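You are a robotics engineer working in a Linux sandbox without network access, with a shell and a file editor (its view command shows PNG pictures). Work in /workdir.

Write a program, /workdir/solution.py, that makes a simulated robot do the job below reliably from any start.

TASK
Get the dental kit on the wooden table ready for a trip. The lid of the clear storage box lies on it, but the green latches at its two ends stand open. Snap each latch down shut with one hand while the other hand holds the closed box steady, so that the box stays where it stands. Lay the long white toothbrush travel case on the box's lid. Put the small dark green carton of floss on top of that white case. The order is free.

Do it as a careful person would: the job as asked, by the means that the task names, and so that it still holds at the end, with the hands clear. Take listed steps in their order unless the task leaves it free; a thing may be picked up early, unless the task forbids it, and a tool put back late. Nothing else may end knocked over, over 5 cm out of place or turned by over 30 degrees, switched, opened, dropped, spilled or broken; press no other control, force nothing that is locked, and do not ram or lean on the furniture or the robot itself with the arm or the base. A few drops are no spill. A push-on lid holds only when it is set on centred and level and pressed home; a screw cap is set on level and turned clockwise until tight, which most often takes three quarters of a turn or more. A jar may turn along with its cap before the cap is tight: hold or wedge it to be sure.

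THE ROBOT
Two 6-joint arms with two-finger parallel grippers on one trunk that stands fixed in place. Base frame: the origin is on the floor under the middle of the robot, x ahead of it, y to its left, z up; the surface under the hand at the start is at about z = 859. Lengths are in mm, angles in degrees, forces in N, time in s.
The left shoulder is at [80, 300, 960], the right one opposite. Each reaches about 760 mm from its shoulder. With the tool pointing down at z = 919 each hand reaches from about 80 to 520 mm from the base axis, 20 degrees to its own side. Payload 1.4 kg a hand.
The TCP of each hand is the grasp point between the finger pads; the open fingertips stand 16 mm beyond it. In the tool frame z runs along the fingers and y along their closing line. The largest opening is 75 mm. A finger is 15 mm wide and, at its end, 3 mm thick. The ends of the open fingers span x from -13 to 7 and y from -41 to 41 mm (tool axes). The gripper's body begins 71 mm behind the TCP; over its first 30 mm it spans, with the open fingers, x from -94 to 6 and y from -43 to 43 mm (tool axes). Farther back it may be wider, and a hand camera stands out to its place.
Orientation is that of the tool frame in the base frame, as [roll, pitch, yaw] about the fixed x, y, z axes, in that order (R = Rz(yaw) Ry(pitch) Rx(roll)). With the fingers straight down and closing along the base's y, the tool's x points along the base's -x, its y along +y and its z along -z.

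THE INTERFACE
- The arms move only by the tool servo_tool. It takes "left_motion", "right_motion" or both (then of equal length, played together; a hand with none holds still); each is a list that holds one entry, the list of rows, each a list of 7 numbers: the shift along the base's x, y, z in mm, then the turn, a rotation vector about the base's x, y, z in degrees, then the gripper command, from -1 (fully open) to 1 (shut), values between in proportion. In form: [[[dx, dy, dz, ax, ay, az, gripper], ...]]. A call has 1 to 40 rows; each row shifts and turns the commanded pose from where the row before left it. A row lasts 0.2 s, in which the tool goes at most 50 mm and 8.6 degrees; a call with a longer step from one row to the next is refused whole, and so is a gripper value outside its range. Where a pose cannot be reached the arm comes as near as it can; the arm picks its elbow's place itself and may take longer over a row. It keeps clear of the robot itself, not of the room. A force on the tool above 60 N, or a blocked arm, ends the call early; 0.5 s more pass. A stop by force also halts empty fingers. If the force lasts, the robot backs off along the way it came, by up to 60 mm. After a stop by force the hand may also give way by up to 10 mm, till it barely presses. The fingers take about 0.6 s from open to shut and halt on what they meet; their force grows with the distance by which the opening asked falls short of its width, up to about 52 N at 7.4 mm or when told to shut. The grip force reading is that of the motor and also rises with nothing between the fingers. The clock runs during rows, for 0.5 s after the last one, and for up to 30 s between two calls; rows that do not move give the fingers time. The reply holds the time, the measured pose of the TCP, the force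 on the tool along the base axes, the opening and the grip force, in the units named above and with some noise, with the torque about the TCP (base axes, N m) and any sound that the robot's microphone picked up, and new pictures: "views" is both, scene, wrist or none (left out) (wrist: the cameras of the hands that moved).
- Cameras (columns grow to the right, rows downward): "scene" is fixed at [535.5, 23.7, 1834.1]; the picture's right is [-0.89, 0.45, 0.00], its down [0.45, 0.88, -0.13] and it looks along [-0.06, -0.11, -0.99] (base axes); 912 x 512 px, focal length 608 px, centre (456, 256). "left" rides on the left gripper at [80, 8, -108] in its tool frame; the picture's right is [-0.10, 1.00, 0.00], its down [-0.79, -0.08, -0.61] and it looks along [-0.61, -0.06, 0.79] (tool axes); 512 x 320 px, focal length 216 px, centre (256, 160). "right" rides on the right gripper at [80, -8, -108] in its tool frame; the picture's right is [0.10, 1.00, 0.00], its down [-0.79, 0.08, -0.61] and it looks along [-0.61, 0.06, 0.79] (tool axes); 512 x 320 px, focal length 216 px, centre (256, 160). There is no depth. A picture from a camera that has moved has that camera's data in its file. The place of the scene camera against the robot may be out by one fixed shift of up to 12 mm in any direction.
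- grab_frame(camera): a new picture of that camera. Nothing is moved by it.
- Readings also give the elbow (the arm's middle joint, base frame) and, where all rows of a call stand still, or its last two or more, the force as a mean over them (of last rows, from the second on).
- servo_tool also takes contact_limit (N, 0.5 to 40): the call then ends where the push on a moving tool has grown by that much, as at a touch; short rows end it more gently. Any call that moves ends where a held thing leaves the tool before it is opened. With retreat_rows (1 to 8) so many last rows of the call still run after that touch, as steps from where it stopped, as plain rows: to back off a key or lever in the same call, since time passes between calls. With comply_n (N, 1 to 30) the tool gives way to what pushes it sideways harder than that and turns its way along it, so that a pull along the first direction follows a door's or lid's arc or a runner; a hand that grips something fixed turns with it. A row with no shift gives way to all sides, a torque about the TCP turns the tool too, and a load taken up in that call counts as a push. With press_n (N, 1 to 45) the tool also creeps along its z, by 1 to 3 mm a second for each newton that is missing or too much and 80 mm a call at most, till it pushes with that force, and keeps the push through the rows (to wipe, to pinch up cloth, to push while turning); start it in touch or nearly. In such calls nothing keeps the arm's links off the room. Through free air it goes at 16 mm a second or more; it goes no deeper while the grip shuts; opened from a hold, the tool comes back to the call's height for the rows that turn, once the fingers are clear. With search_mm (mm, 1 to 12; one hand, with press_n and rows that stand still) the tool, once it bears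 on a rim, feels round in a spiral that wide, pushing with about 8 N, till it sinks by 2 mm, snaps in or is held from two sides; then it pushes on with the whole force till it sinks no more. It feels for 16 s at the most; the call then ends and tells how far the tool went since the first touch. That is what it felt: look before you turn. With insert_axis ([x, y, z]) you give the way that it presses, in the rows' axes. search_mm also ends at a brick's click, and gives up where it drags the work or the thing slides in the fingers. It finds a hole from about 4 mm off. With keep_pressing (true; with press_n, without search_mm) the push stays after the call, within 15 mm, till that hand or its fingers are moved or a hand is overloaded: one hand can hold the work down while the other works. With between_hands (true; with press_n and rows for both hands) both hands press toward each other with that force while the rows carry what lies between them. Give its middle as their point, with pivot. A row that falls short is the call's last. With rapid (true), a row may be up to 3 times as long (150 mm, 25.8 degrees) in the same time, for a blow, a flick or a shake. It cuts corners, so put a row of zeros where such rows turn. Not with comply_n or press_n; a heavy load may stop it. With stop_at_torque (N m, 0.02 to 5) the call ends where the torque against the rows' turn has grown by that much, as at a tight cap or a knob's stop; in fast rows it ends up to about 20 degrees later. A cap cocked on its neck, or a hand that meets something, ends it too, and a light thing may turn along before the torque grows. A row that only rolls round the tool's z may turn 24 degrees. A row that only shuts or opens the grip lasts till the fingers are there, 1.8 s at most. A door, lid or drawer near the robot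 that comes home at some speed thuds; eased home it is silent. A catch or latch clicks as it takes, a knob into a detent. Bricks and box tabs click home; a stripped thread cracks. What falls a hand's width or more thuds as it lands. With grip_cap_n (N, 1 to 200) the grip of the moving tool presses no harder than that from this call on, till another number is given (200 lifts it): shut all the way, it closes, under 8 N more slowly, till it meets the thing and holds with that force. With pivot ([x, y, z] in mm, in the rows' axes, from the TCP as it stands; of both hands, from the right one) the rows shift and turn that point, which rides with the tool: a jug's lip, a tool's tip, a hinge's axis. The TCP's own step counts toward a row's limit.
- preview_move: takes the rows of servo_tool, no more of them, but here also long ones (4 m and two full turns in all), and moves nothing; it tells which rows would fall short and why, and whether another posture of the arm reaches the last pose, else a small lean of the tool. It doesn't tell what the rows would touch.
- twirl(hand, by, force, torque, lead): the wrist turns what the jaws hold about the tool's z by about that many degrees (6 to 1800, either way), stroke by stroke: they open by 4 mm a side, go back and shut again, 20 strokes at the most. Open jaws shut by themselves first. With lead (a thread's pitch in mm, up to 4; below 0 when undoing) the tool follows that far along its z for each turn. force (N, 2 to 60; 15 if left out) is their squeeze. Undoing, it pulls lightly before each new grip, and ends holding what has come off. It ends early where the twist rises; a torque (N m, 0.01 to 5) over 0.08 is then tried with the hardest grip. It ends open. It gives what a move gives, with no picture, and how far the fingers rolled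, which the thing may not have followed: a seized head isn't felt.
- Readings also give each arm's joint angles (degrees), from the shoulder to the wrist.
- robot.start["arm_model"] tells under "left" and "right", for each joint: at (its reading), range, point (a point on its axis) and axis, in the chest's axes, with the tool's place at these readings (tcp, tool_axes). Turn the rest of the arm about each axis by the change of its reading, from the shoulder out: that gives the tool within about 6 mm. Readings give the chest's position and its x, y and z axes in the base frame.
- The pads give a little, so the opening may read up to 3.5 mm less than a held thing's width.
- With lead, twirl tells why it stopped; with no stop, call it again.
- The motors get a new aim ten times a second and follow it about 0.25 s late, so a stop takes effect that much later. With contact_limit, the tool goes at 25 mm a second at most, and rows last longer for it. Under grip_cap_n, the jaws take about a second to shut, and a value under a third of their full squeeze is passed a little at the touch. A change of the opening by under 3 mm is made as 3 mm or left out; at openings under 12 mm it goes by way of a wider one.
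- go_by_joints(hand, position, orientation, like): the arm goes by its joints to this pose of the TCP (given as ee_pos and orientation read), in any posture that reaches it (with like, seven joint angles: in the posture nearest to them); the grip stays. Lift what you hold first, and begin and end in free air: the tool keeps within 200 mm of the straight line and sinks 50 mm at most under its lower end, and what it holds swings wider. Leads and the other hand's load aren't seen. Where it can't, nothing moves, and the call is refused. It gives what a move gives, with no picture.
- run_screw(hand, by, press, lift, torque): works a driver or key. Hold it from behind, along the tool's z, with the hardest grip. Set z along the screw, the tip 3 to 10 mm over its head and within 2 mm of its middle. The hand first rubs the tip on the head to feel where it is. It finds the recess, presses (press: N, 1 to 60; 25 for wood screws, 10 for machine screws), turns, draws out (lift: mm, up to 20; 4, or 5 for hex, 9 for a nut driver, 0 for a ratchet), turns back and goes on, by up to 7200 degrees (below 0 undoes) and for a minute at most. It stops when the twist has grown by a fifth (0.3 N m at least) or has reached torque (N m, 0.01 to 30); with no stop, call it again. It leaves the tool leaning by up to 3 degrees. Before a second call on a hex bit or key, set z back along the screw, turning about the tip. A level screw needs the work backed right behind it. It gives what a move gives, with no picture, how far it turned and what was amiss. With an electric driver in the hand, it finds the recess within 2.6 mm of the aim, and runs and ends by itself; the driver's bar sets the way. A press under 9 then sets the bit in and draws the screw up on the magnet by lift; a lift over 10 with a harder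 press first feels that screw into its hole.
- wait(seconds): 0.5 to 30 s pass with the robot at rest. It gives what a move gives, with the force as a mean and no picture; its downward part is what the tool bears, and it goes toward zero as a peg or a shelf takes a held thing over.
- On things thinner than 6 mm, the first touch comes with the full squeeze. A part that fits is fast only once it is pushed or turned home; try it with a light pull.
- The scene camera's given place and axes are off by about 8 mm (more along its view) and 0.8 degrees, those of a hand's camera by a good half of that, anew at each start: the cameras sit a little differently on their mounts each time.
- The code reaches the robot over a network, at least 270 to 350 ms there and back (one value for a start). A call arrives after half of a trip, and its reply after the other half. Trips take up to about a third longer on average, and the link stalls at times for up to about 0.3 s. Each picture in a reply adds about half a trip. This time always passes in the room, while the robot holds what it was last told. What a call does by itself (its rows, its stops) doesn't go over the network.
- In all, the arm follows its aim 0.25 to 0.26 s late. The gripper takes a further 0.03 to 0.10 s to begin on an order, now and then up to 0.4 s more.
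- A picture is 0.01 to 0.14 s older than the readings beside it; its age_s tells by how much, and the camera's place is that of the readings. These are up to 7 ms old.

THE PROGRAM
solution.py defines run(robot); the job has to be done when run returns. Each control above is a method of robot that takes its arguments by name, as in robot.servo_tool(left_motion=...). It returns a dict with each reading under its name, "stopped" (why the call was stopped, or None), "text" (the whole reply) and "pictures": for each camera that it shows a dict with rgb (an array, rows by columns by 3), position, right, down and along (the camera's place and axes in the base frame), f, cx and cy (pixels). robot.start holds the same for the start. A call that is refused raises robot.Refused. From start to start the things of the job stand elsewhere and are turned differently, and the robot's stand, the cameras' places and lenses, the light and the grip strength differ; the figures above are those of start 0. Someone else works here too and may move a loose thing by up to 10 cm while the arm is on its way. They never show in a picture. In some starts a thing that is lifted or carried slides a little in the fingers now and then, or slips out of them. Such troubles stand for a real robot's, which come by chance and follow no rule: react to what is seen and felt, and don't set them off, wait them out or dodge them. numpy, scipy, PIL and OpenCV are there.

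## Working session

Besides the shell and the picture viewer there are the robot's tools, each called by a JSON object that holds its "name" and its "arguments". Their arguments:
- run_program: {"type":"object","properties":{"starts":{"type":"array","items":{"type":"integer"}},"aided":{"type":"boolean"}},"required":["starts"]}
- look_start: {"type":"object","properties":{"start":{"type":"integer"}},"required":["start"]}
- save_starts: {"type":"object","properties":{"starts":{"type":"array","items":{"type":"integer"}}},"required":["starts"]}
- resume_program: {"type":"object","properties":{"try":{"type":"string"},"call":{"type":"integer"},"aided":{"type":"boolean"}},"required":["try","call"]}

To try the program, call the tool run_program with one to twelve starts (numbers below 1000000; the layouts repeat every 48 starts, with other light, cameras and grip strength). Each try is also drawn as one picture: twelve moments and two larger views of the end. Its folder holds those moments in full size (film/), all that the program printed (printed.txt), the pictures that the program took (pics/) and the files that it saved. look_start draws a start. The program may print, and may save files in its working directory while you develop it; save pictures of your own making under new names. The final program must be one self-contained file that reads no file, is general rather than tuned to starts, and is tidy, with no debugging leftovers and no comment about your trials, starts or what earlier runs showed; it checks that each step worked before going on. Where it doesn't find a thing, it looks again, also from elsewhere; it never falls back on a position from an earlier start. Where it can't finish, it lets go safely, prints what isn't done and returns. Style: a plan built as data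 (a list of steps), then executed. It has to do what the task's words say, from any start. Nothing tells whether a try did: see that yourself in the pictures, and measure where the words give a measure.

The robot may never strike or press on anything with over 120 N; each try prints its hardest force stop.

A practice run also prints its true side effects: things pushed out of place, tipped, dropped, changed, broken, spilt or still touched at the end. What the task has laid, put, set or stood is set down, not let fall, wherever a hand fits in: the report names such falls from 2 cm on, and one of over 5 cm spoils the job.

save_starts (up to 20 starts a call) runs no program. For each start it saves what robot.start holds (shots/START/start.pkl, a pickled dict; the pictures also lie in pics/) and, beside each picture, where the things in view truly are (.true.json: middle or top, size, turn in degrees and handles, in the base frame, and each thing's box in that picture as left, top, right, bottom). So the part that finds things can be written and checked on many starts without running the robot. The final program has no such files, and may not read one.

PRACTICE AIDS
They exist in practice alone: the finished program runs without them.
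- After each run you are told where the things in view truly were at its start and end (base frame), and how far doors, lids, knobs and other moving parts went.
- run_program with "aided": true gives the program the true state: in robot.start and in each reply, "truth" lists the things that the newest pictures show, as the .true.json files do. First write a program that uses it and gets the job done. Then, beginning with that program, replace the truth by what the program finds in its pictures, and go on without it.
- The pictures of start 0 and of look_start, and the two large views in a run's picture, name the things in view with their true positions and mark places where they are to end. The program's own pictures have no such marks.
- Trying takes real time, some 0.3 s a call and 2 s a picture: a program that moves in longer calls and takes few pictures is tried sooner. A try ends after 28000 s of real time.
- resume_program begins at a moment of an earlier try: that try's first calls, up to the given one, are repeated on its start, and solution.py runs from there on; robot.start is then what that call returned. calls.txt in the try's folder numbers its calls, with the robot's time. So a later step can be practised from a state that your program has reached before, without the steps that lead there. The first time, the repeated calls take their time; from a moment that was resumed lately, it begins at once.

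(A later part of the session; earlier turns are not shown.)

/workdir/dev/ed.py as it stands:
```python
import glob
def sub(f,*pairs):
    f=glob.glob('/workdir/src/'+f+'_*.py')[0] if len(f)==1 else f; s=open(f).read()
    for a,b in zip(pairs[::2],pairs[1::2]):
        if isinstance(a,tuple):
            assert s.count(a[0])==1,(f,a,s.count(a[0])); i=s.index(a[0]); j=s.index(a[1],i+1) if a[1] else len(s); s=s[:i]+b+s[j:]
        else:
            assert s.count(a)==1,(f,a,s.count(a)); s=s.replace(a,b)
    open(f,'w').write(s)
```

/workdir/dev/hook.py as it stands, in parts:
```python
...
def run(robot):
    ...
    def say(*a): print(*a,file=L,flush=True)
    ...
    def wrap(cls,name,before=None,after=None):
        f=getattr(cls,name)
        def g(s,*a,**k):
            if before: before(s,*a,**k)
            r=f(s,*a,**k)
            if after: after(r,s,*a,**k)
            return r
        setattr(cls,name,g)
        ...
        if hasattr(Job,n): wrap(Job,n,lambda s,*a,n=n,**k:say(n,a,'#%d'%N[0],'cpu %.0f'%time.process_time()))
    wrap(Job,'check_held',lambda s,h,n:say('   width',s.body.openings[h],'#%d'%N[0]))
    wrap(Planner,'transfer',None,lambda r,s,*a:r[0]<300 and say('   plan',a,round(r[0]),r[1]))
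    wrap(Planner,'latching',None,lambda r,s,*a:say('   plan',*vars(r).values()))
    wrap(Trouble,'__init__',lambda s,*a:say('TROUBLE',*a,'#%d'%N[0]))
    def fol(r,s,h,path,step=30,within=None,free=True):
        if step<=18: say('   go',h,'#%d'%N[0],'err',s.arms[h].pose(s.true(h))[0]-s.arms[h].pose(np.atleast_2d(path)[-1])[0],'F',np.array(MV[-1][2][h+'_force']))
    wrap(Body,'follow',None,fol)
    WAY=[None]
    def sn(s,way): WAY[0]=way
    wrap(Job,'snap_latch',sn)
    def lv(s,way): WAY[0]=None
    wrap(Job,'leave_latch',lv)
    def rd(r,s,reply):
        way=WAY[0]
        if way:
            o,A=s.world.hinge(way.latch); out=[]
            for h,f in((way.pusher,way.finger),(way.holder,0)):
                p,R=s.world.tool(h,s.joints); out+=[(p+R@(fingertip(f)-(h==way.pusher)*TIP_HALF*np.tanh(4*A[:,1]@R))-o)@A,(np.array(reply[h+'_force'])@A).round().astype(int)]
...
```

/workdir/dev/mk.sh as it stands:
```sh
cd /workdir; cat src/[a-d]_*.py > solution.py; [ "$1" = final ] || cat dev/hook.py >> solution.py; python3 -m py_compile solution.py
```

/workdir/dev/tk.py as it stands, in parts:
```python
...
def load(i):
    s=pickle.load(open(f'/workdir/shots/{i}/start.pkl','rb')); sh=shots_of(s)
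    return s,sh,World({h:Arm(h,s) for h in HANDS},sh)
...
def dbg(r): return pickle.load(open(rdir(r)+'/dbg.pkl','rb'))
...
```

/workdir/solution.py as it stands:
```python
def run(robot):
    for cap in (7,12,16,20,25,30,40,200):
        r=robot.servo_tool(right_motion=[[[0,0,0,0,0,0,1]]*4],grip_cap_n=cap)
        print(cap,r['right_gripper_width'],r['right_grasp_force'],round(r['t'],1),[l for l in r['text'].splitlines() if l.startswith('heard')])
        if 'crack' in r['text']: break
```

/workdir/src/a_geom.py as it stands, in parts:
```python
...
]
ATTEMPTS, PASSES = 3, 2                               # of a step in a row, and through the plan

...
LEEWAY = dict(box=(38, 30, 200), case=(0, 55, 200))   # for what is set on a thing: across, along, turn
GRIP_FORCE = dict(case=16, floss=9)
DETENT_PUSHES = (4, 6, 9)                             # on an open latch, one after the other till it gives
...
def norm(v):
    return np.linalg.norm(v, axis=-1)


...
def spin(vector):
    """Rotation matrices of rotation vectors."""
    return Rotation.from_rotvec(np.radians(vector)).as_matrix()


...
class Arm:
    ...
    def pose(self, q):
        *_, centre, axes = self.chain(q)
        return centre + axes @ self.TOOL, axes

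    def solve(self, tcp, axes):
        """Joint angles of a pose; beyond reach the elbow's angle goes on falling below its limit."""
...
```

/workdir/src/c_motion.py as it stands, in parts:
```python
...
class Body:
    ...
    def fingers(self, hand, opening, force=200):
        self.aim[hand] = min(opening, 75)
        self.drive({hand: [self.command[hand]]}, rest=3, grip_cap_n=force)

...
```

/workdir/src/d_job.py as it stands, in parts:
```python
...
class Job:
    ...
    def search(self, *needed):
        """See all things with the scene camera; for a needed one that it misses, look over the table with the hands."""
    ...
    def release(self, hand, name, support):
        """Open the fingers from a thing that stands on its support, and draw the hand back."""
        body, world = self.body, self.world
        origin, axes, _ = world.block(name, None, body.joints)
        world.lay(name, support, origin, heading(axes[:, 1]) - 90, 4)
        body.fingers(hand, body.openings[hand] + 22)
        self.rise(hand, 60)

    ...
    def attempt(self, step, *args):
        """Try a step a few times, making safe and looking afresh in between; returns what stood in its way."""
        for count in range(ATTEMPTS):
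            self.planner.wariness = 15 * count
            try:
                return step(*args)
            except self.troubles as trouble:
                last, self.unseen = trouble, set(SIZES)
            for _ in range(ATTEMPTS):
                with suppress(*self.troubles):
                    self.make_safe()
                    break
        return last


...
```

{"name": "resume_program", "arguments": {"try": "022_start73", "call": 77}}

```text
start 73: the program ran to its end; ended at 223 s after 8 calls; force stops 0; side effects: case top is still touched; picture: runs/031_start73/film.png
truly, at the start (base frame, mm): clear storage box middle [596.0, -39.0, 890.0], turned -176.0 degrees; clear box front latch middle [592.0, 102.0, 937.0], turned to 90.0 degrees (shut 0.0, open 90.0); clear box back latch middle [611.0, -180.0, 937.0], turned to 90.0 degrees (shut 0.0, open 90.0); toothbrush travel case middle [551.0, -255.0, 872.0], turned -79.0 degrees; clear box lid middle [596.0, -39.0, 931.0], turned -176.0 degrees; mint floss pack middle [480.0, 143.0, 865.0], turned 75.0 degrees; throat lozenges pack middle [563.0, 172.0, 875.0], turned -179.0 degrees; guest towel middle [626.0, -483.0, 856.0], its own corners [[365.0, -333.0, 856.0], [367.0, -625.0, 859.0], [869.0, -625.0, 856.0], [867.0, -334.0, 857.0]], 100% lying open; floss picks box middle [599.0, -79.0, 874.0], turned -176.0 degrees; whitening strips box middle [577.0, 30.0, 874.0], turned -176.0 degrees; cotton scarf middle [597.0, 566.0, 856.0], its own corners [[336.0, 813.0, 856.0], [356.0, 316.0, 858.0], [855.0, 323.0, 856.0], [835.0, 819.0, 856.0]], 100% lying open; toothbrush middle [627.0, -49.0, 898.0], turned -176.0 degrees; battery tester button middle [751.0, -193.0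, 875.0], slid to -0.0 (shut 0.0, open 2.0); rechargeable battery middle [734.0, 126.0, 866.0], turned -93.0 degrees; battery tester middle [768.0, -180.0, 866.0], turned -97.0 degrees; rechargeable battery middle [735.0, 95.0, 866.0], turned -89.0 degrees
truly, at the end (base frame, mm): clear storage box middle [597.0, -39.0, 890.0], turned -176.0 degrees; clear box front latch middle [593.0, 94.0, 919.0], turned to -0.0 degrees (shut 0.0, open 90.0); clear box back latch middle [611.0, -172.0, 919.0], turned to 0.0 degrees (shut 0.0, open 90.0); toothbrush travel case middle [472.0, -264.0, 872.0], turned -79.0 degrees; clear box lid middle [597.0, -39.0, 931.0], turned -176.0 degrees; mint floss pack middle [480.0, 143.0, 865.0], turned 75.0 degrees; floss picks box middle [600.0, -79.0, 874.0], turned -176.0 degrees; guest towel middle [626.0, -483.0, 856.0], its own corners [[365.0, -333.0, 856.0], [367.0, -625.0, 859.0], [869.0, -625.0, 856.0], [867.0, -334.0, 857.0]], 100% lying open; toothbrush middle [628.0, -49.0, 898.0], turned -176.0 degrees; battery tester button middle [751.0, -193.0, 875.0], slid to -0.0 (shut 0.0, open 2.0); whitening strips box middle [577.0, 30.0, 874.0], turned -176.0 degrees; battery tester middle [768.0, -180.0, 866.0], turned -97.0 degrees; rechargeable battery middle [738.0, -29.0, 866.0], turned -85.0 degrees; rechargeable battery middle [737.0, 2.0, 866.0], turned -89.0 degrees; cotton scarf middle [597.0, 566.0, 856.0], its own corners [[336.0, 813.0, 856.0], [356.0, 316.0, 858.0], [855.0, 323.0, 856.0], [835.0, 819.0, 856.0]], 100% lying open; rechargeable battery middle [736.0, 33.0, 866.0], turned -93.0 degrees
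truly, parts that move: clear box front latch turns from 0 (shut) to 90 (open) degrees: 90 at the start, -0 to 90 on the way, -0 at the end; clear box back latch turns from 0 (shut) to 90 (open) degrees: 90 at the start, -0 to 90 on the way, 0 at the end; battery tester button slides from 0 (shut) to 2 (open) mm: -0 at the start, -0 to -0 on the way, -0 at the end
7 51.1 6.4 211.7 []
12 51.0 10.0 213.3 []
16 50.8 15.2 215.0 []
20 50.7 21.0 216.6 []
25 50.7 21.4 218.2 []
30 50.5 31.6 219.9 []
40 50.5 32.1 221.5 []
200 50.5 52.7 223.1 []
```

```bash
cd /workdir/dev && python3 - <<'E'
from ed import sub
sub('a',"GRIP_FORCE = dict(case=16, floss=9)","GRIP_FORCE = dict(case=16, floss=4)","ATTEMPTS, PASSES = 3, 2 ","ATTEMPTS, PASSES = 4, 2 ")
sub('d',"body.fingers(hand, body.openings[hand] + 22)","body.fingers(hand, body.openings[hand] + 22, GRIP_FORCE[name])",
"wariness = 15 * count","wariness = min(15 * count, 30)")
sub('hook.py',"    WAY=[None]\n","    WAY=[None]\n    wrap(Body,'fingers',None,lambda r,s,h,o,f=200:f<200 and say('   fingers',round(o),s.openings[h],MV[-1][2].get(h+'_grasp_force')))\n")
E
cd .. && sh dev/mk.sh
```

```text
(no output)
```

{"name": "run_program", "arguments": {"starts": [57,75,76,73], "aided": true}}

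```text
start 57: the program ran to its end; ended at 820 s after 329 calls; force stops 0; side effects: none; picture: runs/032_start57/film.png
truly, at the start (base frame, mm): clear storage box middle [516.0, 36.0, 892.0], turned -123.0 degrees; clear box front latch middle [400.0, 117.0, 939.0], turned to 90.0 degrees (shut 0.0, open 90.0); clear box back latch middle [638.0, -36.0, 939.0], turned to 90.0 degrees (shut 0.0, open 90.0); toothbrush travel case middle [494.0, -182.0, 873.0], turned 72.0 degrees; clear box lid middle [516.0, 36.0, 932.0], turned -123.0 degrees; mint floss pack middle [579.0, 294.0, 866.0], turned 3.0 degrees; throat lozenges pack middle [564.0, 248.0, 877.0], turned 179.0 degrees; guest towel middle [593.0, -449.0, 857.0], its own corners [[340.0, -286.0, 857.0], [327.0, -577.0, 860.0], [829.0, -603.0, 857.0], [842.0, -311.0, 858.0]], 100% lying open; whitening strips box middle [449.0, 61.0, 876.0], turned -123.0 degrees; toothbrush middle [542.0, 55.0, 899.0], turned -123.0 degrees; floss picks box middle [549.0, 14.0, 876.0], turned -123.0 degrees; battery tester button middle [733.0, -165.0, 877.0], slid to -0.0 (shut 0.0, open 2.0); rechargeable battery middle [732.0, 155.0, 867.0], turned -95.0 degrees; cotton scarf middle [617.0, 600.0, 857.0], its own corners [[369.0, 860.0, 857.0], [364.0, 363.0, 859.0], [863.0, 345.0, 857.0], [868.0, 842.0, 858.0]], 100% lying open; rechargeable battery middle [731.0, 124.0, 867.0], turned -91.0 degrees; battery tester middle [750.0, -153.0, 868.0], turned -99.0 degrees
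truly, at the end (base frame, mm): clear storage box middle [507.0, 22.0, 892.0], turned -128.0 degrees; clear box front latch middle [403.0, 109.0, 921.0], turned to 10.1 degrees (shut 0.0, open 90.0); clear box back latch middle [615.0, -56.0, 920.0], turned to -0.0 degrees (shut 0.0, open 90.0); toothbrush travel case middle [504.0, 23.0, 955.0], turned 68.0 degrees; clear box lid middle [507.0, 22.0, 932.0], turned -128.0 degrees; mint floss pack middle [506.0, 22.0, 981.0], turned -8.0 degrees; throat lozenges pack middle [564.0, 248.0, 877.0], turned 179.0 degrees; guest towel middle [593.0, -449.0, 857.0], its own corners [[340.0, -286.0, 857.0], [327.0, -577.0, 860.0], [829.0, -603.0, 857.0], [842.0, -311.0, 858.0]], 100% lying open; whitening strips box middle [441.0, 53.0, 876.0], turned -128.0 degrees; cotton scarf middle [617.0, 600.0, 857.0], its own corners [[369.0, 860.0, 857.0], [364.0, 363.0, 859.0], [863.0, 345.0, 857.0], [868.0, 842.0, 858.0]], 100% lying open
truly, parts that move: clear box front latch turns from 0 (shut) to 90 (open) degrees: 90 at the start, 9 to 90 on the way, 10.1 at the end; clear box back latch turns from 0 (shut) to 90 (open) degrees: 90 at the start, -0 to 90 on the way, -0 at the end; battery tester button slides from 0 (shut) to 2 (open) mm: -0 at the start, -0 to -0 on the way, -0 at the end
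Not done: snap the first latch shut (a move ended early (stopped in row 8 (right hand): the arm was blocked; the commanded pose is now the measured one))

start 75: the program ran to its end; ended at 580 s after 222 calls; force stops 0; side effects: none; picture: runs/032_start75/film.png
truly, at the start (base frame, mm): clear storage box middle [489.0, -58.0, 885.0], turned 157.0 degrees; clear box front latch middle [548.0, 71.0, 932.0], turned to 90.0 degrees (shut 0.0, open 90.0); clear box back latch middle [438.0, -190.0, 932.0], turned to 90.0 degrees (shut 0.0, open 90.0); toothbrush travel case middle [527.0, -285.0, 867.0], turned 69.0 degrees; clear box lid middle [489.0, -58.0, 926.0], turned 157.0 degrees; mint floss pack middle [415.0, 193.0, 860.0], turned -168.0 degrees; throat lozenges pack middle [546.0, 184.0, 872.0], turned 177.0 degrees; floss picks box middle [473.0, -94.0, 869.0], turned 157.0 degrees; toothbrush middle [512.0, -80.0, 893.0], turned 157.0 degrees; whitening strips box middle [502.0, 13.0, 869.0], turned 157.0 degrees; cotton scarf middle [674.0, 489.0, 851.0], its own corners [[432.0, 754.0, 851.0], [415.0, 258.0, 853.0], [914.0, 228.0, 851.0], [930.0, 724.0, 851.0]], 100% lying open; guest towel middle [625.0, -560.0, 851.0], its own corners [[376.0, -391.0, 851.0], [356.0, -681.0, 854.0], [857.0, -719.0, 851.0], [876.0, -428.0, 852.0]], 100% lying open; battery tester button middle [771.0, -279.0, 870.0], slid to -0.0 (shut 0.0, open 2.0); battery tester middle [789.0, -268.0, 861.0], turned -101.0 degrees; rechargeable battery middle [770.0, -114.0, 861.0], turned -89.0 degrees; rechargeable battery middle [772.0, -83.0, 861.0], turned -93.0 degrees
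truly, at the end (base frame, mm): clear storage box middle [489.0, -57.0, 885.0], turned 157.0 degrees; clear box front latch middle [545.0, 63.0, 914.0], turned to -0.0 degrees (shut 0.0, open 90.0); clear box back latch middle [441.0, -184.0, 915.0], turned to 10.1 degrees (shut 0.0, open 90.0); toothbrush travel case middle [489.0, -55.0, 948.0], turned 154.0 degrees; clear box lid middle [489.0, -57.0, 926.0], turned 157.0 degrees; mint floss pack middle [493.0, -53.0, 975.0], turned -123.0 degrees; throat lozenges pack middle [546.0, 184.0, 872.0], turned 177.0 degrees; floss picks box middle [474.0, -94.0, 869.0], turned 157.0 degrees; toothbrush middle [512.0, -80.0, 893.0], turned 157.0 degrees; guest towel middle [625.0, -560.0, 851.0], its own corners [[376.0, -391.0, 851.0], [356.0, -681.0, 854.0], [857.0, -719.0, 851.0], [876.0, -428.0, 852.0]], 100% lying open
truly, parts that move: clear box front latch turns from 0 (shut) to 90 (open) degrees: 90 at the start, -0 to 90 on the way, -0 at the end; clear box back latch turns from 0 (shut) to 90 (open) degrees: 90 at the start, 9.1 to 90 on the way, 10.1 at the end; battery tester button slides from 0 (shut) to 2 (open) mm: -0 at the start, -0 to -0 on the way, -0 at the end
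Not done: snap the second latch shut (the box is not seen where it was)

start 76: the program ran to its end; ended at 397 s after 167 calls; force stops 0; side effects: none; picture: runs/032_start76/film.png
truly, at the start (base frame, mm): clear storage box middle [538.0, 1.0, 901.0], turned 141.0 degrees; clear box front latch middle [631.0, 109.0, 948.0], turned to 90.0 degrees (shut 0.0, open 90.0); clear box back latch middle [454.0, -112.0, 948.0], turned to 90.0 degrees (shut 0.0, open 90.0); toothbrush travel case middle [470.0, -253.0, 882.0], turned 77.0 degrees; clear box lid middle [538.0, 1.0, 941.0], turned 141.0 degrees; mint floss pack middle [467.0, 225.0, 875.0], turned -67.0 degrees; throat lozenges pack middle [539.0, 245.0, 887.0], turned 177.0 degrees; whitening strips box middle [570.0, 65.0, 885.0], turned 141.0 degrees; floss picks box middle [513.0, -30.0, 885.0], turned 141.0 degrees; guest towel middle [592.0, -498.0, 866.0], its own corners [[343.0, -328.0, 866.0], [323.0, -619.0, 869.0], [823.0, -658.0, 866.0], [844.0, -367.0, 867.0]], 100% lying open; cotton scarf middle [642.0, 550.0, 866.0], its own corners [[401.0, 816.0, 866.0], [383.0, 320.0, 868.0], [882.0, 289.0, 866.0], [899.0, 785.0, 867.0]], 100% lying open; toothbrush middle [554.0, -27.0, 908.0], turned 141.0 degrees; rechargeable battery middle [746.0, 102.0, 876.0], turned -97.0 degrees; rechargeable battery middle [744.0, 71.0, 876.0], turned -93.0 degrees; rechargeable battery middle [743.0, 40.0, 876.0], turned -89.0 degrees; battery dish middle [742.0, 24.0, 875.0], turned -93.0 degrees
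truly, at the end (base frame, mm): clear storage box middle [539.0, 2.0, 901.0], turned 141.0 degrees; clear box front latch middle [626.0, 103.0, 929.0], turned to -0.0 degrees (shut 0.0, open 90.0); clear box back latch middle [460.0, -105.0, 929.0], turned to -0.0 degrees (shut 0.0, open 90.0); toothbrush travel case middle [536.0, 5.0, 963.0], turned 137.0 degrees; clear box lid middle [539.0, 2.0, 941.0], turned 141.0 degrees; mint floss pack middle [536.0, 4.0, 988.0], turned -133.0 degrees; throat lozenges pack middle [539.0, 245.0, 887.0], turned 177.0 degrees; guest towel middle [592.0, -498.0, 866.0], its own corners [[343.0, -328.0, 866.0], [323.0, -619.0, 869.0], [823.0, -658.0, 866.0], [844.0, -367.0, 867.0]], 100% lying open; cotton scarf middle [642.0, 550.0, 866.0], its own corners [[401.0, 816.0, 866.0], [383.0, 320.0, 868.0], [882.0, 289.0, 866.0], [899.0, 785.0, 867.0]], 100% lying open
truly, parts that move: clear box front latch turns from 0 (shut) to 90 (open) degrees: 90 at the start, -0 to 90 on the way, -0 at the end; clear box back latch turns from 0 (shut) to 90 (open) degrees: 90 at the start, 0 to 90 on the way, -0 at the end; battery tester button slides from 0 (shut) to 2 (open) mm: -0 at the start, -0 to -0 on the way, -0 at the end

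start 73: the program ran to its end; ended at 251 s after 103 calls; force stops 0; side effects: none; picture: runs/032_start73/film.png
truly, at the start (base frame, mm): clear storage box middle [596.0, -39.0, 890.0], turned -176.0 degrees; clear box front latch middle [592.0, 102.0, 937.0], turned to 90.0 degrees (shut 0.0, open 90.0); clear box back latch middle [611.0, -180.0, 937.0], turned to 90.0 degrees (shut 0.0, open 90.0); toothbrush travel case middle [551.0, -255.0, 872.0], turned -79.0 degrees; clear box lid middle [596.0, -39.0, 931.0], turned -176.0 degrees; mint floss pack middle [480.0, 143.0, 865.0], turned 75.0 degrees; throat lozenges pack middle [563.0, 172.0, 875.0], turned -179.0 degrees; guest towel middle [626.0, -483.0, 856.0], its own corners [[365.0, -333.0, 856.0], [367.0, -625.0, 859.0], [869.0, -625.0, 856.0], [867.0, -334.0, 857.0]], 100% lying open; floss picks box middle [599.0, -79.0, 874.0], turned -176.0 degrees; whitening strips box middle [577.0, 30.0, 874.0], turned -176.0 degrees; cotton scarf middle [597.0, 566.0, 856.0], its own corners [[336.0, 813.0, 856.0], [356.0, 316.0, 858.0], [855.0, 323.0, 856.0], [835.0, 819.0, 856.0]], 100% lying open; toothbrush middle [627.0, -49.0, 898.0], turned -176.0 degrees; battery tester button middle [751.0, -193.0, 875.0], slid to -0.0 (shut 0.0, open 2.0); rechargeable battery middle [734.0, 126.0, 866.0], turned -93.0 degrees; battery tester middle [768.0, -180.0, 866.0], turned -97.0 degrees; rechargeable battery middle [735.0, 95.0, 866.0], turned -89.0 degrees
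truly, at the end (base frame, mm): clear storage box middle [597.0, -39.0, 890.0], turned -176.0 degrees; clear box front latch middle [593.0, 94.0, 919.0], turned to -0.0 degrees (shut 0.0, open 90.0); clear box back latch middle [610.0, -172.0, 919.0], turned to -0.0 degrees (shut 0.0, open 90.0); toothbrush travel case middle [576.0, -30.0, 953.0], turned -23.0 degrees; clear box lid middle [597.0, -39.0, 931.0], turned -176.0 degrees; mint floss pack middle [586.0, -1.0, 979.0], turned 58.0 degrees; cotton scarf middle [597.0, 566.0, 856.0], its own corners [[336.0, 813.0, 856.0], [356.0, 316.0, 858.0], [855.0, 323.0, 856.0], [835.0, 819.0, 856.0]], 100% lying open; throat lozenges pack middle [563.0, 172.0, 875.0], turned -179.0 degrees; guest towel middle [626.0, -483.0, 856.0], its own corners [[365.0, -333.0, 856.0], [367.0, -625.0, 859.0], [869.0, -625.0, 856.0], [867.0, -334.0, 857.0]], 100% lying open
truly, parts that move: clear box front latch turns from 0 (shut) to 90 (open) degrees: 90 at the start, -0 to 90 on the way, -0 at the end; clear box back latch turns from 0 (shut) to 90 (open) degrees: 90 at the start, -0 to 90 on the way, -0 at the end; battery tester button slides from 0 (shut) to 2 (open) mm: -0 at the start, -0 to -0 on the way, -0 at the end
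```

```bash
cd /workdir/dev && cat > pu.sh <<'E'
for r in "$@"; do echo "== $r"; grep -E "^shut_latch|plan latch|push #|TROUBLE|click" ../runs/$(echo $r | sed 's/:/_start/')/log.txt | grep -v "^shut_latch" | sed 's/  */ /g; s/\[ /[/g; s/ push //; s/; the commanded.*//' | cut -c1-130; done
E
sh pu.sh 032:57 | head -70; sh pu.sh 032:75 | head -50; sh pu.sh 032:76 032:73
```

```text
== 032:57
 plan latch A left right 0 [-31.2 -33.4 87.7 0.4] [47.7 -2.3 -10.3 -13.4 -117.4]
#32 [-0.8 9.5 -25.8] [0 4 -1] [-17.3 -116.1 -10.9] [0 0 27]
#33 [-1.6 13.4 -31.2] [-1 1 -1] [-10.9 -110. 4.8] [-10 7 0]
TROUBLE a move ended early (stopped in row 8 (right hand): the arm was blocked
 plan latch A left right 0 [-32. -32.7 86.9 0.5] [47.1 -1.9 -12.3 -12.3 -123.3]
#60 [-0.9 9.1 -26. ] [1 4 2] [-16.2 -123.8 -9.2] [0 1 26]
#61 [-2.6 12.6 -30.3] [0 1 -1] [-9.9 -116.2 5.7] [-10 8 0]
TROUBLE a move ended early (stopped in row 8 (right hand): the arm was blocked
 plan latch A left right 0 [-32.4 -31.8 86.5 0.8] [46.6 -2.8 -13.6 -12.1 -129. ]
#88 [-0.2 9.7 -25.3] [0 3 0] [-16.1 -127.7 -10.4] [-1 2 27]
#89 [-3. 14.2 -31.4] [-1 0 0] [-8.8 -119.4 4.6] [-9 8 -1]
TROUBLE a move ended early (stopped in row 8 (right hand): the arm was blocked
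 plan latch A left right 0 [-32.6 -31.2 86.4 0.3] [45.3 -2.1 -15.9 -12.5 -125.9]
#116 [-0. 9.3 -25.2] [-1 6 -1] [-17.8 -122.5 -9.2] [2 -1 27]
#117 [-1.3 13.5 -31.5] [0 1 -1] [-10.6 -115.5 5.8] [-10 7 0]
TROUBLE a move ended early (stopped in row 8 (right hand): the arm was blocked
 plan latch B right left 0 [51.8 -21.1 -49.2 2.5] [-4.5 -17.7 76. 2.5 -171.4]
#148 [5.1 4.1 -28.5] [-3 9 1] [3.2 -184. -8.8] [-1 1 28]
 #149 None ['heard: click']
#149 [4.7 -3.2 -30.4] [-3 13 2] [4. -183.6 -10.7] [-1 -3 39]
TROUBLE the case is not seen where it was #157
 plan latch A left right 0 [-32.5 -30.4 87.6 0.5] [46.4 -3.4 -24.7 -28.3 -168.3]
#230 [-0.3 9.6 -28. ] [0 4 1] [-34.9 -167.1 -10.4] [1 -1 27]
#231 [-0.4 12.1 -33.3] [1 0 0] [-27. -159.8 9.6] [-9 8 0]
TROUBLE a move ended early (stopped in row 8 (right hand): the arm was blocked
 plan latch A left right 0 [-33.2 -29.6 87.8 0.7] [46.6 -2.8 -23.3 -32.2 -168.6]
#258 [-0.4 10.5 -23.6] [0 5 3] [-34.8 -166.7 -10. ] [1 -1 28]
#259 [-2.4 13.4 -26.7] [0 0 0] [-28.2 -160.8 7.7] [-8 8 -1]
TROUBLE a move ended early (stopped in row 8 (right hand): the arm was blocked
 plan latch A left right 0 [-33.1 -29.8 87.7 0.5] [45.8 -3.2 -26.9 -31.4 -169.9]
#286 [1.3 9.1 -27.4] [-2 4 -1] [-36.8 -169.5 -10.8] [0 0 28]
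#287 [-0.1 11.5 -33. ] [1 -1 -1] [-28.6 -161.6 8.5] [-8 8 -1]
TROUBLE a move ended early (stopped in row 8 (right hand): the arm was blocked
 plan latch A left right 0 [-33.1 -29.8 87.7 0.6] [45.6 -3.3 -25.4 -31.4 -168.7]
#314 [-0.4 8.9 -27.3] [-1 4 0] [-35.4 -168.4 -11.2] [-3 4 25]
#315 [-1.4 11.8 -32.9] [1 0 0] [-26.1 -161.4 9. ] [-8 7 0]
TROUBLE a move ended early (stopped in row 8 (right hand): the arm was blocked
== 032:75
 plan latch A left right 0 [-30.4 -5. 94.5 -1. ] [13.3 -11.5 -2.3 -1.5 -169. ]
#30 [-0.3 9.7 -23.3] [2 6 1] [-0.9 -173.3 -3.4] [-1 -1 26]
#31 [-2.1 4.7 -24.6] [2 12 2] [-1.8 -171.5 -4.4] [-4 -9 37]
#32 [-2.1 0.3 -24.2] [1 19 4] [-2.5 -170.9 -4.7] [-7 -15 43]
 #33 None ['heard: click']
#33 [-1.9 -4.8 -24.4] [0 23 3] [-3.4 -169.8 -4.4] [1 -15 47]
 plan latch B right left 0 [19.7 -6.6 -81.9 0.3] [-15.3 -9.3 69.5 9.9 -170.9]
#52 [2.1 10.3 -28. ] [0 5 1] [17.3 -170.8 -12.6] [0 0 26]
#53 [4.2 14.6 -33.2] [1 0 0] [5.7 -163.8 4.1] [8 -1 0]
TROUBLE a move ended early (stopped in row 7 (left hand): the arm was blocked (hand on something outside)
 plan latch B right left 0 [20. -7. -67.8 0.1] [-15.6 -9. 69.5 9.4 -174.4]
TROUBLE the box is not seen where it was #71
 plan latch B right left 0 [20.2 -7.5 -60.2 0.4] [-17.4 -7.2 71.2 10.6 -175.9]
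TROUBLE the box is not seen where it was #83
 plan latch B right left 0 [20.6 -7.5 -56.8 0.3] [-18.1 -7.3 70.9 8.3 -176.2]
TROUBLE the box is not seen where it was #95
TROUBLE the floss is not seen where it was #127
 plan latch B right left 0 [20.3 -7.4 -53.4 0.4] [-4. -13.9 63.7 43. -183. ]
TROUBLE the box is not seen where it was #178
 plan latch B right left 0 [20.7 -7.8 -51.3 0.3] [-6. -13.2 65. 40.5 -191.4]
TROUBLE the box is not seen where it was #190
 plan latch B right left 0 [21.2 -8.5 -38.1 0.2] [-9.3 -12.1 67.4 40.5 -197.1]
TROUBLE the box is not seen where it was #202
 plan latch B right left 0 [21.2 -8.6 -35.8 0.5] [-9.1 -12.1 66. 40.1 -199.2]
TROUBLE the box is not seen where it was #214
== 032:76
 plan latch A left right 0 [-34.7 -21.3 91.2 -2.4] [8.8 -21.2 -56.7 -2.8 -174.6]
#30 [-5.1 6.9 -28. ] [-3 4 -1] [-5.8 -178.9 -5.9] [-1 -1 26]
 #31 None ['heard: click']
#31 [-4.8 -1.1 -30.5] [2 13 2] [-8.1 -178.4 -7.3] [0 -6 38]
 plan latch B right left 0 [29.5 -21. -94.5 -0.7] [-38.7 -10.4 36. 14.9 -140. ]
#52 [1.4 7.7 -26.1] [-2 5 1] [19.9 -144.6 -11.5] [-2 0 27]
#53 [1.4 11. -31.4] [0 0 -1] [10.6 -139.4 8.4] [11 4 -1]
TROUBLE a move ended early (stopped in row 8 (left hand): the arm was blocked
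 plan latch B right left 0 [29.3 -21.5 -94.1 -0.8] [-39.1 -10.9 36.2 15.2 -142.7]
#80 [-0.2 8.1 -26.3] [0 5 0] [19.8 -143.7 -10.6] [0 0 27]
#81 [0.2 11. -32.8] [0 1 0] [11.7 -138.7 7.5] [11 5 -2]
TROUBLE a move ended early (stopped in row 8 (left hand): the arm was blocked
 plan latch B right left 0 [29.6 -21.3 -93.9 -0.7] [-38.9 -11.3 33. 15.3 -141. ]
#108 [-0.1 8. -26.4] [-2 2 0] [22. -142.6 -11.9] [-1 -1 26]
 #109 stopped in row 8 (left hand): the arm was blocked
#109 [0.6 10.6 -34.5] [-1 0 1] [11.2 -137.5 10.1] [11 5 -1]
TROUBLE a move ended early (stopped in row 8 (left hand): the arm was blocked
== 032:73
 plan latch A left right 0 [-26. -14.4 92.6 -0.9] [16.6 -15.6 -93.4 -19.3 -190.6]
 #30 None ['heard: click']
#30 [-1.8 6.8 -26.9] [1 5 0] [-24.8 -196.5 -6.7] [-5 -1 27]
 plan latch B right left 0 [28.8 -17.5 -103.5 1.4] [-16.5 -17.5 85.8 20.4 -217.8]
 #49 None ['heard: click']
#49 [1.1 6.8 -25.8] [-2 5 0] [24.8 -226.1 -8.7] [0 0 28]
```

```bash
cd /workdir/dev && cat > t45.py <<'E'
from tk import *
for a in sys.argv[1:]:
    D,MV,st=dbg(a)
    arms={h:Arm(h,st) for h in HANDS}; J=lambda r,h:np.delete(np.array(r[h+'_joint angles'],float),2)
    cmd={h:arms[h].pose(J(st,h)) for h in HANDS}; last=st; cnt=0
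    for k,(n,kw,r) in enumerate(MV):
        if 'position' in kw: cmd[kw['hand']]=np.array(kw['position']),Rotation.from_euler('xyz',kw['orientation'],degrees=True).as_matrix()
        for h in HANDS:
            if h+'_motion' in kw:
                rows=np.array(kw[h+'_motion'][0])
                for row in rows: cmd[h]=cmd[h][0]+row[:3],spin(row[3:6])@cmd[h][1]
                q=J(last if r['stopped'] else r,h); p,R=arms[h].pose(q); lead=arms[h].solve(*cmd[h])-q
                blk=r['stopped'] and h in r['stopped']
                if norm(cmd[h][0]-p)>90 or blk: print(a,n,h[0],len(rows),'shift %.0f turn %.0f'%(norm(cmd[h][0]-p),np.degrees(Rotation.from_matrix(R.T@cmd[h][1]).magnitude())),'cmd',cmd[h][0].round(),'lead',lead,'q+',(q+lead).round(),r['stopped'][:18] if blk else '')
        if r['stopped']:
            cmd={h:arms[h].pose(J(r,h)) for h in HANDS}; cnt+=1
            if cnt>0: print(r['text'][:400]); break
        last=r
E
python3 t45.py 032:57 032:75 032:76; python3 -c "
from tk import *
st=dbg('032:57')[2]; a=Arm('left',st); print(a.low,a.high)"
```

```text
032:57 26 r 7 shift 101 turn 17 cmd [489.  -3. 853.] lead [ 0.   6.4  2.3  5.6 11.2 -2.7] q+ [23. 62. 48. 59. 61. 42.] 
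032:57 32 r 10 shift 177 turn 32 cmd [458. -45. 780.] lead [-0.  10.7  5.3  9.7 21.2 -4.7] q+ [23. 66. 52. 63. 71. 39.] 
032:57 33 r 8 shift 236 turn 43 cmd [405. -62. 740.] lead [ 2.1 14.7  8.9 14.6 24.4 -6.8] q+ [25. 70. 56. 68. 75. 37.] stopped in row 8 (
t: 89.0
left_ee_pos: [393.1, 126.9, 914.0]
left_orientation: [-146.2, -29.0, -98.6]
left_force: [-0.9, -0.4, -0.6]
left_mean force: [-9.2, 5.32, 2.29]
left_torque: [-0.01, 0.03, -0.02]
left_gripper_width: 0.0
left_grasp_force: 36.1
left_joint angles: [12.1, -0.9, 0.0, 141.9, 0.3, 68.5, 110.2]
left_elbow: [76.0, 297.0, 1224.1]
right_ee_pos: [501.0, 37.1, 949.6]
right_orientation: [130.1, -6.6, 172.
032:75 30 r 7 shift 99 turn 17 cmd [ 440. -144.  850.] lead [-0.   8.4  5.9  1.7  7.4 -1.6] q+ [19. 50. 63. 72. 89. 25.] 
032:75 31 r 6 shift 124 turn 16 cmd [ 444. -128.  816.] lead [ 1.  11.9  6.8 -3.4  6.  -0.7] q+ [21. 54. 64. 66. 88. 26.] 
032:75 32 l 5 shift 101 turn 18 cmd [469.  -7. 927.] lead [  7.3   1.5   1.5   4.8 -13.3  -2.2] q+ [ 21.  47.  67.  60.  49. 106.] 
032:75 32 r 5 shift 146 turn 15 cmd [ 444. -113.  792.] lead [ 2.2 14.4  7.7 -7.8  4.5 -0.1] q+ [22. 57. 65. 62. 86. 27.] 
032:75 33 l 5 shift 125 turn 22 cmd [449. -27. 931.] lead [  9.2   1.8   1.7   6.  -16.2  -2.7] q+ [ 23.  47.  67.  61.  45. 106.] 
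032:75 33 r 5 shift 141 turn 10 cmd [457. -89. 796.] lead [  3.1  14.3   6.6 -11.3   1.7   1. ] q+ [23. 56. 64. 58. 83. 28.] 
032:75 48 l 6 shift 95 turn 18 cmd [467.  22. 872.] lead [-0.1  6.   3.2  7.6  6.  -1. ] q+ [28. 53. 54. 73. 87. 97.] 
032:75 52 l 9 shift 164 turn 32 cmd [425.  62. 815.] lead [-0.1 10.4  6.2 13.8 11.2 -1.8] q+ [28. 58. 57. 79. 93. 95.] 
032:75 53 l 7 shift 210 turn 41 cmd [385.  62. 782.] lead [ 2.1 14.6  9.  15.7  9.8 -2.6] q+ [31. 62. 60. 81. 91. 95.] stopped in row 7 (
t: 140.8
left_ee_pos: [504.8, -24.7, 957.6]
left_orientation: [-160.6, -12.3, -114.8]
left_force: [-6.9, 4.0, -0.2]
left_mean force: [-1.9, 5.34, 35.67]
left_torque: [-0.04, -0.03, -0.01]
left_gripper_width: 0.0
left_grasp_force: 41.7
left_joint angles: [28.6, 45.7, 0.0, 52.0, 61.8, 79.7, 97.8]
left_elbow: [243.9, 200.2, 1144.0]
right_ee_pos: [436.8, -198.7, 905.6]
right_orientation: [177.7, -17.9
032:76 30 r 9 shift 153 turn 31 cmd [ 415. -105.  835.] lead [-0.   9.9  6.6 14.1  5.4 -2.6] q+ [26. 49. 69. 74. 99. 79.] 
032:76 31 r 7 shift 181 turn 33 cmd [ 408. -100.  800.] lead [ 0.8 13.7  8.2 10.6  5.6 -2. ] q+ [27. 52. 71. 70. 98. 80.] 
032:76 32 r 5 shift 98 turn 19 cmd [459. -73. 873.] lead [ 0.2  6.8  3.7  7.7  3.5 -1.6] q+ [26. 44. 67. 67. 96. 80.] 
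032:76 48 l 7 shift 99 turn 17 cmd [518.  59. 866.] lead [ 0.1  6.2  2.6  6.  10.6 -2.1] q+ [17. 60. 46. 65. 67. 53.] 
032:76 52 l 10 shift 175 turn 32 cmd [481.  98. 796.] lead [ 0.1 10.4  6.1 10.2 19.8 -4. ] q+ [17. 65. 50. 69. 77. 51.] 
032:76 53 l 8 shift 229 turn 43 cmd [432. 105. 759.] lead [ 2.2 14.7  8.9 14.8 22.1 -5.7] q+ [19. 69. 53. 74. 79. 49.] stopped in row 8 (
t: 133.6
left_ee_pos: [542.8, 20.4, 966.0]
left_orientation: [-137.2, -10.7, -154.4]
left_force: [-11.3, 4.0, -1.1]
left_mean force: [-2.04, 3.48, 36.24]
left_torque: [-0.04, -0.04, -0.01]
left_gripper_width: 0.0
left_grasp_force: 34.6
left_joint angles: [16.8, 53.4, 0.0, 44.3, 56.0, 53.6, 55.4]
left_elbow: [282.1, 233.0, 1117.0]
right_ee_pos: [450.9, -119.0, 911.6]
right_orientation: [161.9, -26.
[-148.   -88.    21.8  -88.     2.  -118. ] [173. 118. 175.  88. 178. 118.]
```

```bash
cd /workdir/dev && cat > t46.py <<'E'
from tk import *
rows_=[]
for d in sorted(glob.glob('../runs/0*')):
    if not os.path.exists(d+'/dbg.pkl'): continue
    try: D,MV,st=pickle.load(open(d+'/dbg.pkl','rb'))
    except Exception: continue
    arms={h:Arm(h,st) for h in HANDS}; J=lambda r,h:np.delete(np.array(r[h+'_joint angles'],float),2)
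    cmd={h:arms[h].pose(J(st,h)) for h in HANDS}; last=st
    for k,(n,kw,r) in enumerate(MV):
        if 'left_joint angles' not in r: continue
        if 'position' in kw: cmd[kw['hand']]=np.array(kw['position']),Rotation.from_euler('xyz',kw['orientation'],degrees=True).as_matrix()
        for h in HANDS:
            if h+'_motion' in kw:
                rows=np.array(kw[h+'_motion'][0]); q=J(last if r['stopped'] else r,h); p,R=arms[h].pose(q); seq=[]
                blk=r['stopped'] and h in r['stopped'] and 'blocked' in r['stopped']
                if r['stopped']:
                    import re; m=re.search(r'row (\d+)',r['stopped']); rows=rows[:int(m.group(1))] if m else rows
                for row in rows:
                    cmd[h]=cmd[h][0]+row[:3],spin(row[3:6])@cmd[h][1]
                    seq.append((norm(cmd[h][0]-p),np.degrees(Rotation.from_matrix(R.T@cmd[h][1]).magnitude()),abs(arms[h].solve(*cmd[h])-q).max(),norm(arms[h].solve(*cmd[h])-q),*cmd[h][0]))
                seq=np.array(seq)
                if norm(arms[h].pose(J(r,h))[0]-arms[h].pose(J(last,h))[0])<40 and (blk or seq[:,1].max()>33 or seq[:,0].max()>185):
                    i=seq[:,1].argmax(); rows_.append((seq[i,1],d[8:],n,h[0],seq[i].round().astype(int),'rows>35deg',int((seq[:,1]>35).sum()),'still',int((abs(rows[:,:6]).sum(1)<1e-6).sum()),'back' if seq[-1,1]<seq[i,1]-5 else 'stay','BLOCKED' if blk else ''))
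        if r['stopped']: cmd={h:arms[h].pose(J(r,h)) for h in HANDS}
        last=r
seen={}
for r in sorted(rows_,key=lambda r:r[0]):
    key=(r[1],r[3],r[-1],round(r[0]/4))
    if key not in seen: seen[key]=1; print(*r[1:])
E
python3 t46.py | cut -c1-120
```

```text
017_start15 31 r [187  22  14  16 457  62 778] rows>35deg 0 still 4 stay 
018_start15 32 r [190  23  14  16 456  58 776] rows>35deg 0 still 4 stay 
016_start11 97 l [186  27  25  34 557  49 797] rows>35deg 0 still 4 back 
016_start20 42 r [194  28  24  31 550 -52 805] rows>35deg 0 still 4 back 
022_start73 48 l [189  30  12  19 466  21 796] rows>35deg 0 still 4 back 
016_start1 76 l [185  30  13  19 476  90 804] rows>35deg 0 still 4 back 
016_start1 37 r [198  33  14  21 466 -13 797] rows>35deg 0 still 4 back 
017_start15 190 l [157  33  18  26 452 189 819] rows>35deg 0 still 4 back 
009_start1 91 r [132  33  28  42 560  52 940] rows>35deg 0 still 1 stay 
009_start26 29 r [176  33  20  24 494 -35 797] rows>35deg 0 still 1 stay 
032_start76 31 r [ 181   33   14   20  408 -100  800] rows>35deg 0 still 2 stay 
014_start11 28 l [184  33  17  29 446  37 780] rows>35deg 0 still 4 back 
018_start15 53 l [165  33  17  27 470 168 807] rows>35deg 0 still 4 back 
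016_start11 66 r [ 99  33  18  25 541 -52 951] rows>35deg 0 still 4 back 
018_start22 50 l [155  34  17  22 384  48 865] rows>35deg 0 still 4 back 
018_start33 51 l [162  34  16  24 434  89 828] rows>35deg 0 still 4 back 
016_start20 39 l [101  34  21  26 558  44 939] rows>35deg 0 still 4 back 
017_start15 247 r [ 153   34   30   32  512  101 1049] rows>35deg 0 still 4 back 
014_start13 93 r [ 159   34   23   29  428 -124  826] rows>35deg 0 still 4 back 
018_start8 49 r [166  34  22  32 494 -62 904] rows>35deg 0 still 4 back 
017_start15 191 r [ 144   34   33   34  528  124 1033] rows>35deg 0 still 3 stay BLOCKED
017_start15 106 l [161  34  16  26 459 153 815] rows>35deg 0 still 4 back 
009_start9 29 r [174  34  19  23 429 -14 827] rows>35deg 0 still 1 stay 
009_start26 52 r [181  35  18  24 470 -44 799] rows>35deg 0 still 1 stay BLOCKED
016_start13 66 l [182  35  19  27 420  -2 807] rows>35deg 0 still 4 back 
022_start57 31 r [181  35  15  25 386   4 800] rows>35deg 0 still 4 back 
016_start11 36 r [171  35  16  27 446 -88 808] rows>35deg 0 still 4 back 
021_start67 30 r [201  35  15  22 439  -6 806] rows>35deg 0 still 4 back 
017_start74 31 l [109  35  21  26 556  18 939] rows>35deg 0 still 4 back 
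016_start26 47 l [108  35  20  26 557  20 946] rows>35deg 0 still 4 back 
016_start20 94 l [171  35  18  28 435  90 808] rows>35deg 0 still 4 back 
018_start3 55 l [178  35  18  25 458  78 810] rows>35deg 0 still 4 back 
022_start79 30 r [181  35  16  22 384   3 834] rows>35deg 0 still 4 back 
017_start20 51 r [ 155   35   26   32  502   15 1021] rows>35deg 5 still 4 back 
016_start20 95 r [ 155   35   26   32  498   19 1026] rows>35deg 5 still 4 back 
017_start74 50 r [ 154   35   28   33  526    8 1015] rows>35deg 5 still 4 back 
032_start73 49 l [184  35  16  23 467 128 794] rows>35deg 3 still 2 stay 
009_start1 32 r [206  36  17  23 460  11 788] rows>35deg 2 still 1 stay 
016_start9 34 r [183  36  19  26 397   8 805] rows>35deg 5 still 4 back 
017_start35 30 r [190  36  19  27 393  25 786] rows>35deg 5 still 4 back 
017_start11 30 r [172  36  18  28 437 -90 814] rows>35deg 5 still 4 back 
014_start26 28 l [112  36  20  27 555  27 934] rows>35deg 5 still 4 back 
022_start76 54 l [190  36  17  24 391   4 817] rows>35deg 5 still 4 back 
018_start33 31 l [146  36  21  31 525  59 931] rows>35deg 5 still 4 back 
014_start13 69 l [122  36  19  27 488 -54 930] rows>35deg 5 still 4 back 
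022_start49 30 r [216  36  16  23 449  -7 787] rows>35deg 5 still 4 back 
022_start48 31 r [188  36  14  24 400 -59 836] rows>35deg 5 still 4 back 
022_start59 30 r [172  37  18  29 418 -91 811] rows>35deg 5 still 4 back 
014_start11 43 r [108  37  18  27 538 -49 948] rows>35deg 5 still 4 back 
021_start64 48 l [194  37  17  24 420  33 819] rows>35deg 5 still 4 back 
018_start15 31 l [113  37  21  29 575 137 942] rows>35deg 5 still 4 back 
017_start11 31 l [ 164   37   29   34  514  -18 1009] rows>35deg 5 still 4 back 
017_start20 31 l [115  37  19  27 530  31 927] rows>35deg 5 still 4 back 
016_start11 37 l [ 161   37   30   35  511  -19 1014] rows>35deg 5 still 4 back 
022_start75 212 r [ 154   38   16   25  365 -188  857] rows>35deg 5 still 4 back 
009_start26 30 r [195  38  24  27 474 -39 788] rows>35deg 4 still 1 stay 
022_start78 30 r [192  38  19  26 373  20 815] rows>35deg 5 still 4 back 
017_start20 51 l [185  38  22  31 398  92 796] rows>35deg 5 still 4 back 
009_start1 33 r [220  38  18  24 446  15 780] rows>35deg 4 still 1 stay 
022_start68 50 l [181  38  19  30 424  92 804] rows>35deg 5 still 4 back 
022_start61 52 r [ 176   39   22   32  418 -121  820] rows>35deg 5 still 4 back 
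009_start9 30 r [193  39  21  27 407 -15 819] rows>35deg 5 still 1 stay 
022_start75 84 r [ 166   39   17   26  392 -162  836] rows>35deg 5 still 4 back 
018_start21 32 r [198  39  18  29 370   6 800] rows>35deg 7 still 4 back 
016_start1 38 r [233  39  16  24 433  -4 778] rows>35deg 7 still 4 back 
017_start15 107 l [181  39  19  30 425 152 805] rows>35deg 7 still 4 back 
032_start57 315 r [ 219   40   26   33  437 -111  750] rows>35deg 5 still 2 stay BLOCKED
021_start62 50 l [205  40  21  27 430  47 819] rows>35deg 7 still 4 back 
032_start75 53 l [210  41  16  25 385  62 782] rows>35deg 6 still 2 stay BLOCKED
016_start20 95 l [192  41  21  32 399  96 797] rows>35deg 7 still 4 back 
017_start74 50 l [202  41  19  32 412  73 784] rows>35deg 7 still 4 back 
009_start1 34 r [235  41  19  26 431  19 773] rows>35deg 4 still 1 stay BLOCKED
016_start1 39 l [214  41  34  37 521  14 977] rows>35deg 4 still 2 stay BLOCKED
018_start6 49 l [231  41  22  28 409 -38 771] rows>35deg 9 still 4 back 
022_start59 52 r [120  42  22  31 526 -43 950] rows>35deg 5 still 4 back 
018_start15 54 l [195  42  20  33 436 166 795] rows>35deg 7 still 4 back 
016_start1 39 r [252  42  17  27 415   4 770] rows>35deg 6 still 2 stay 
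032_start57 89 r [230  42  24  33 413 -77 745] rows>35deg 6 still 2 stay BLOCKED
018_start22 51 l [187  42  21  27 350  43 859] rows>35deg 7 still 4 back 
018_start33 52 l [192  42  21  30 400  88 817] rows>35deg 7 still 4 back 
017_start15 247 l [194  42  21  34 395 179 803] rows>35deg 9 still 4 back 
009_start1 54 r [203  42  35  38 466  -8 787] rows>35deg 5 still 1 stay BLOCKED
017_start11 31 r [195  42  20  33 401 -95 803] rows>35deg 9 still 4 back 
022_start61 30 l [149  43  22  31 462 -60 938] rows>35deg 7 still 4 back 
032_start76 109 l [227  43  22  32 426 106 761] rows>35deg 7 still 2 stay BLOCKED
018_start3 56 l [211  43  22  30 423  73 797] rows>35deg 9 still 4 back 
009_start26 31 r [213  43  27  31 455 -43 780] rows>35deg 5 still 1 stay BLOCKED
017_start15 248 r [ 193   43   38   40  530   99 1086] rows>35deg 4 still 1 stay BLOCKED
009_start9 31 r [214  43  24  30 386 -15 812] rows>35deg 5 still 1 stay BLOCKED
016_start11 37 r [202  44  22  33 411 -93 796] rows>35deg 9 still 4 back 
009_start26 122 r [441  44 455 611 720 357 978] rows>35deg 3 still 1 stay 
016_start20 41 l [133  45  22  32 536  22 922] rows>35deg 7 still 4 back 
014_start26 29 l [137  45  22  32 533  14 928] rows>35deg 7 still 4 back 
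009_start9 51 r [200  46  34  39 397 -24 812] rows>35deg 6 still 1 stay BLOCKED
016_start11 69 r [131  46  23  33 514 -34 942] rows>35deg 7 still 4 back 
018_start33 53 l [208  47  24  33 380  85 816] rows>35deg 11 still 4 back 
009_start26 71 r [214  47  38  40 487 -44 768] rows>35deg 12 still 1 stay BLOCKED
018_start3 57 l [229  47  24  33 402  68 793] rows>35deg 11 still 4 back 
018_start15 55 l [210  47  24  36 416 163 793] rows>35deg 11 still 4 back 
017_start15 248 l [209  47  24  37 375 178 802] rows>35deg 5 still 1 stay 
014_start26 30 l [143  48  22  34 527  10 925] rows>35deg 7 still 4 back 
014_start11 44 r [135  48  24  36 512 -38 952] rows>35deg 7 still 4 back 
017_start20 32 l [144  49  24  36 500  22 931] rows>35deg 9 still 4 back 
022_start59 53 r [140  49  24  35 509 -30 942] rows>35deg 9 still 4 back 
021_start62 51 l [245  50  27  34 387  42 806] rows>35deg 13 still 4 back 
014_start13 70 l [159  50  26  38 451 -61 937] rows>35deg 9 still 4 back 
016_start20 73 l [150  50  27  38 490  19 931] rows>35deg 9 still 4 back 
016_start11 97 r [146  51  26  37 499 -33 945] rows>35deg 9 still 4 back 
014_start13 72 l [169  54  28  41 444 -63 939] rows>35deg 11 still 4 back 
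018_start2 82 l [ 19  78  88 117 438 278 952] rows>35deg 7 still 1 back 
021_start60 8 l [  27  126  111  113  420  202 1059] rows>35deg 13 still 1 back 
018_start2 8 l [  27  153  140  142  496  200 1047] rows>35deg 17 still 1 back 
021_start55 8 l [   6  158  146  147  456  127 1058] rows>35deg 18 still 1 back 
021_start67 8 l [  42  160  146  148  494  172 1040] rows>35deg 18 still 1 back 
021_start52 8 l [  23  168  154  156  458  144 1051] rows>35deg 19 still 1 back 
014_start13 164 r [  20  169  156  157  408  -44 1127] rows>35deg 19 still 1 back 
022_start73 13 r [  14  171  157  159  538 -190 1040] rows>35deg 19 still 1 back 
022_start79 13 r [  32  176  174  178  461 -132 1055] rows>35deg 21 still 1 back 
```

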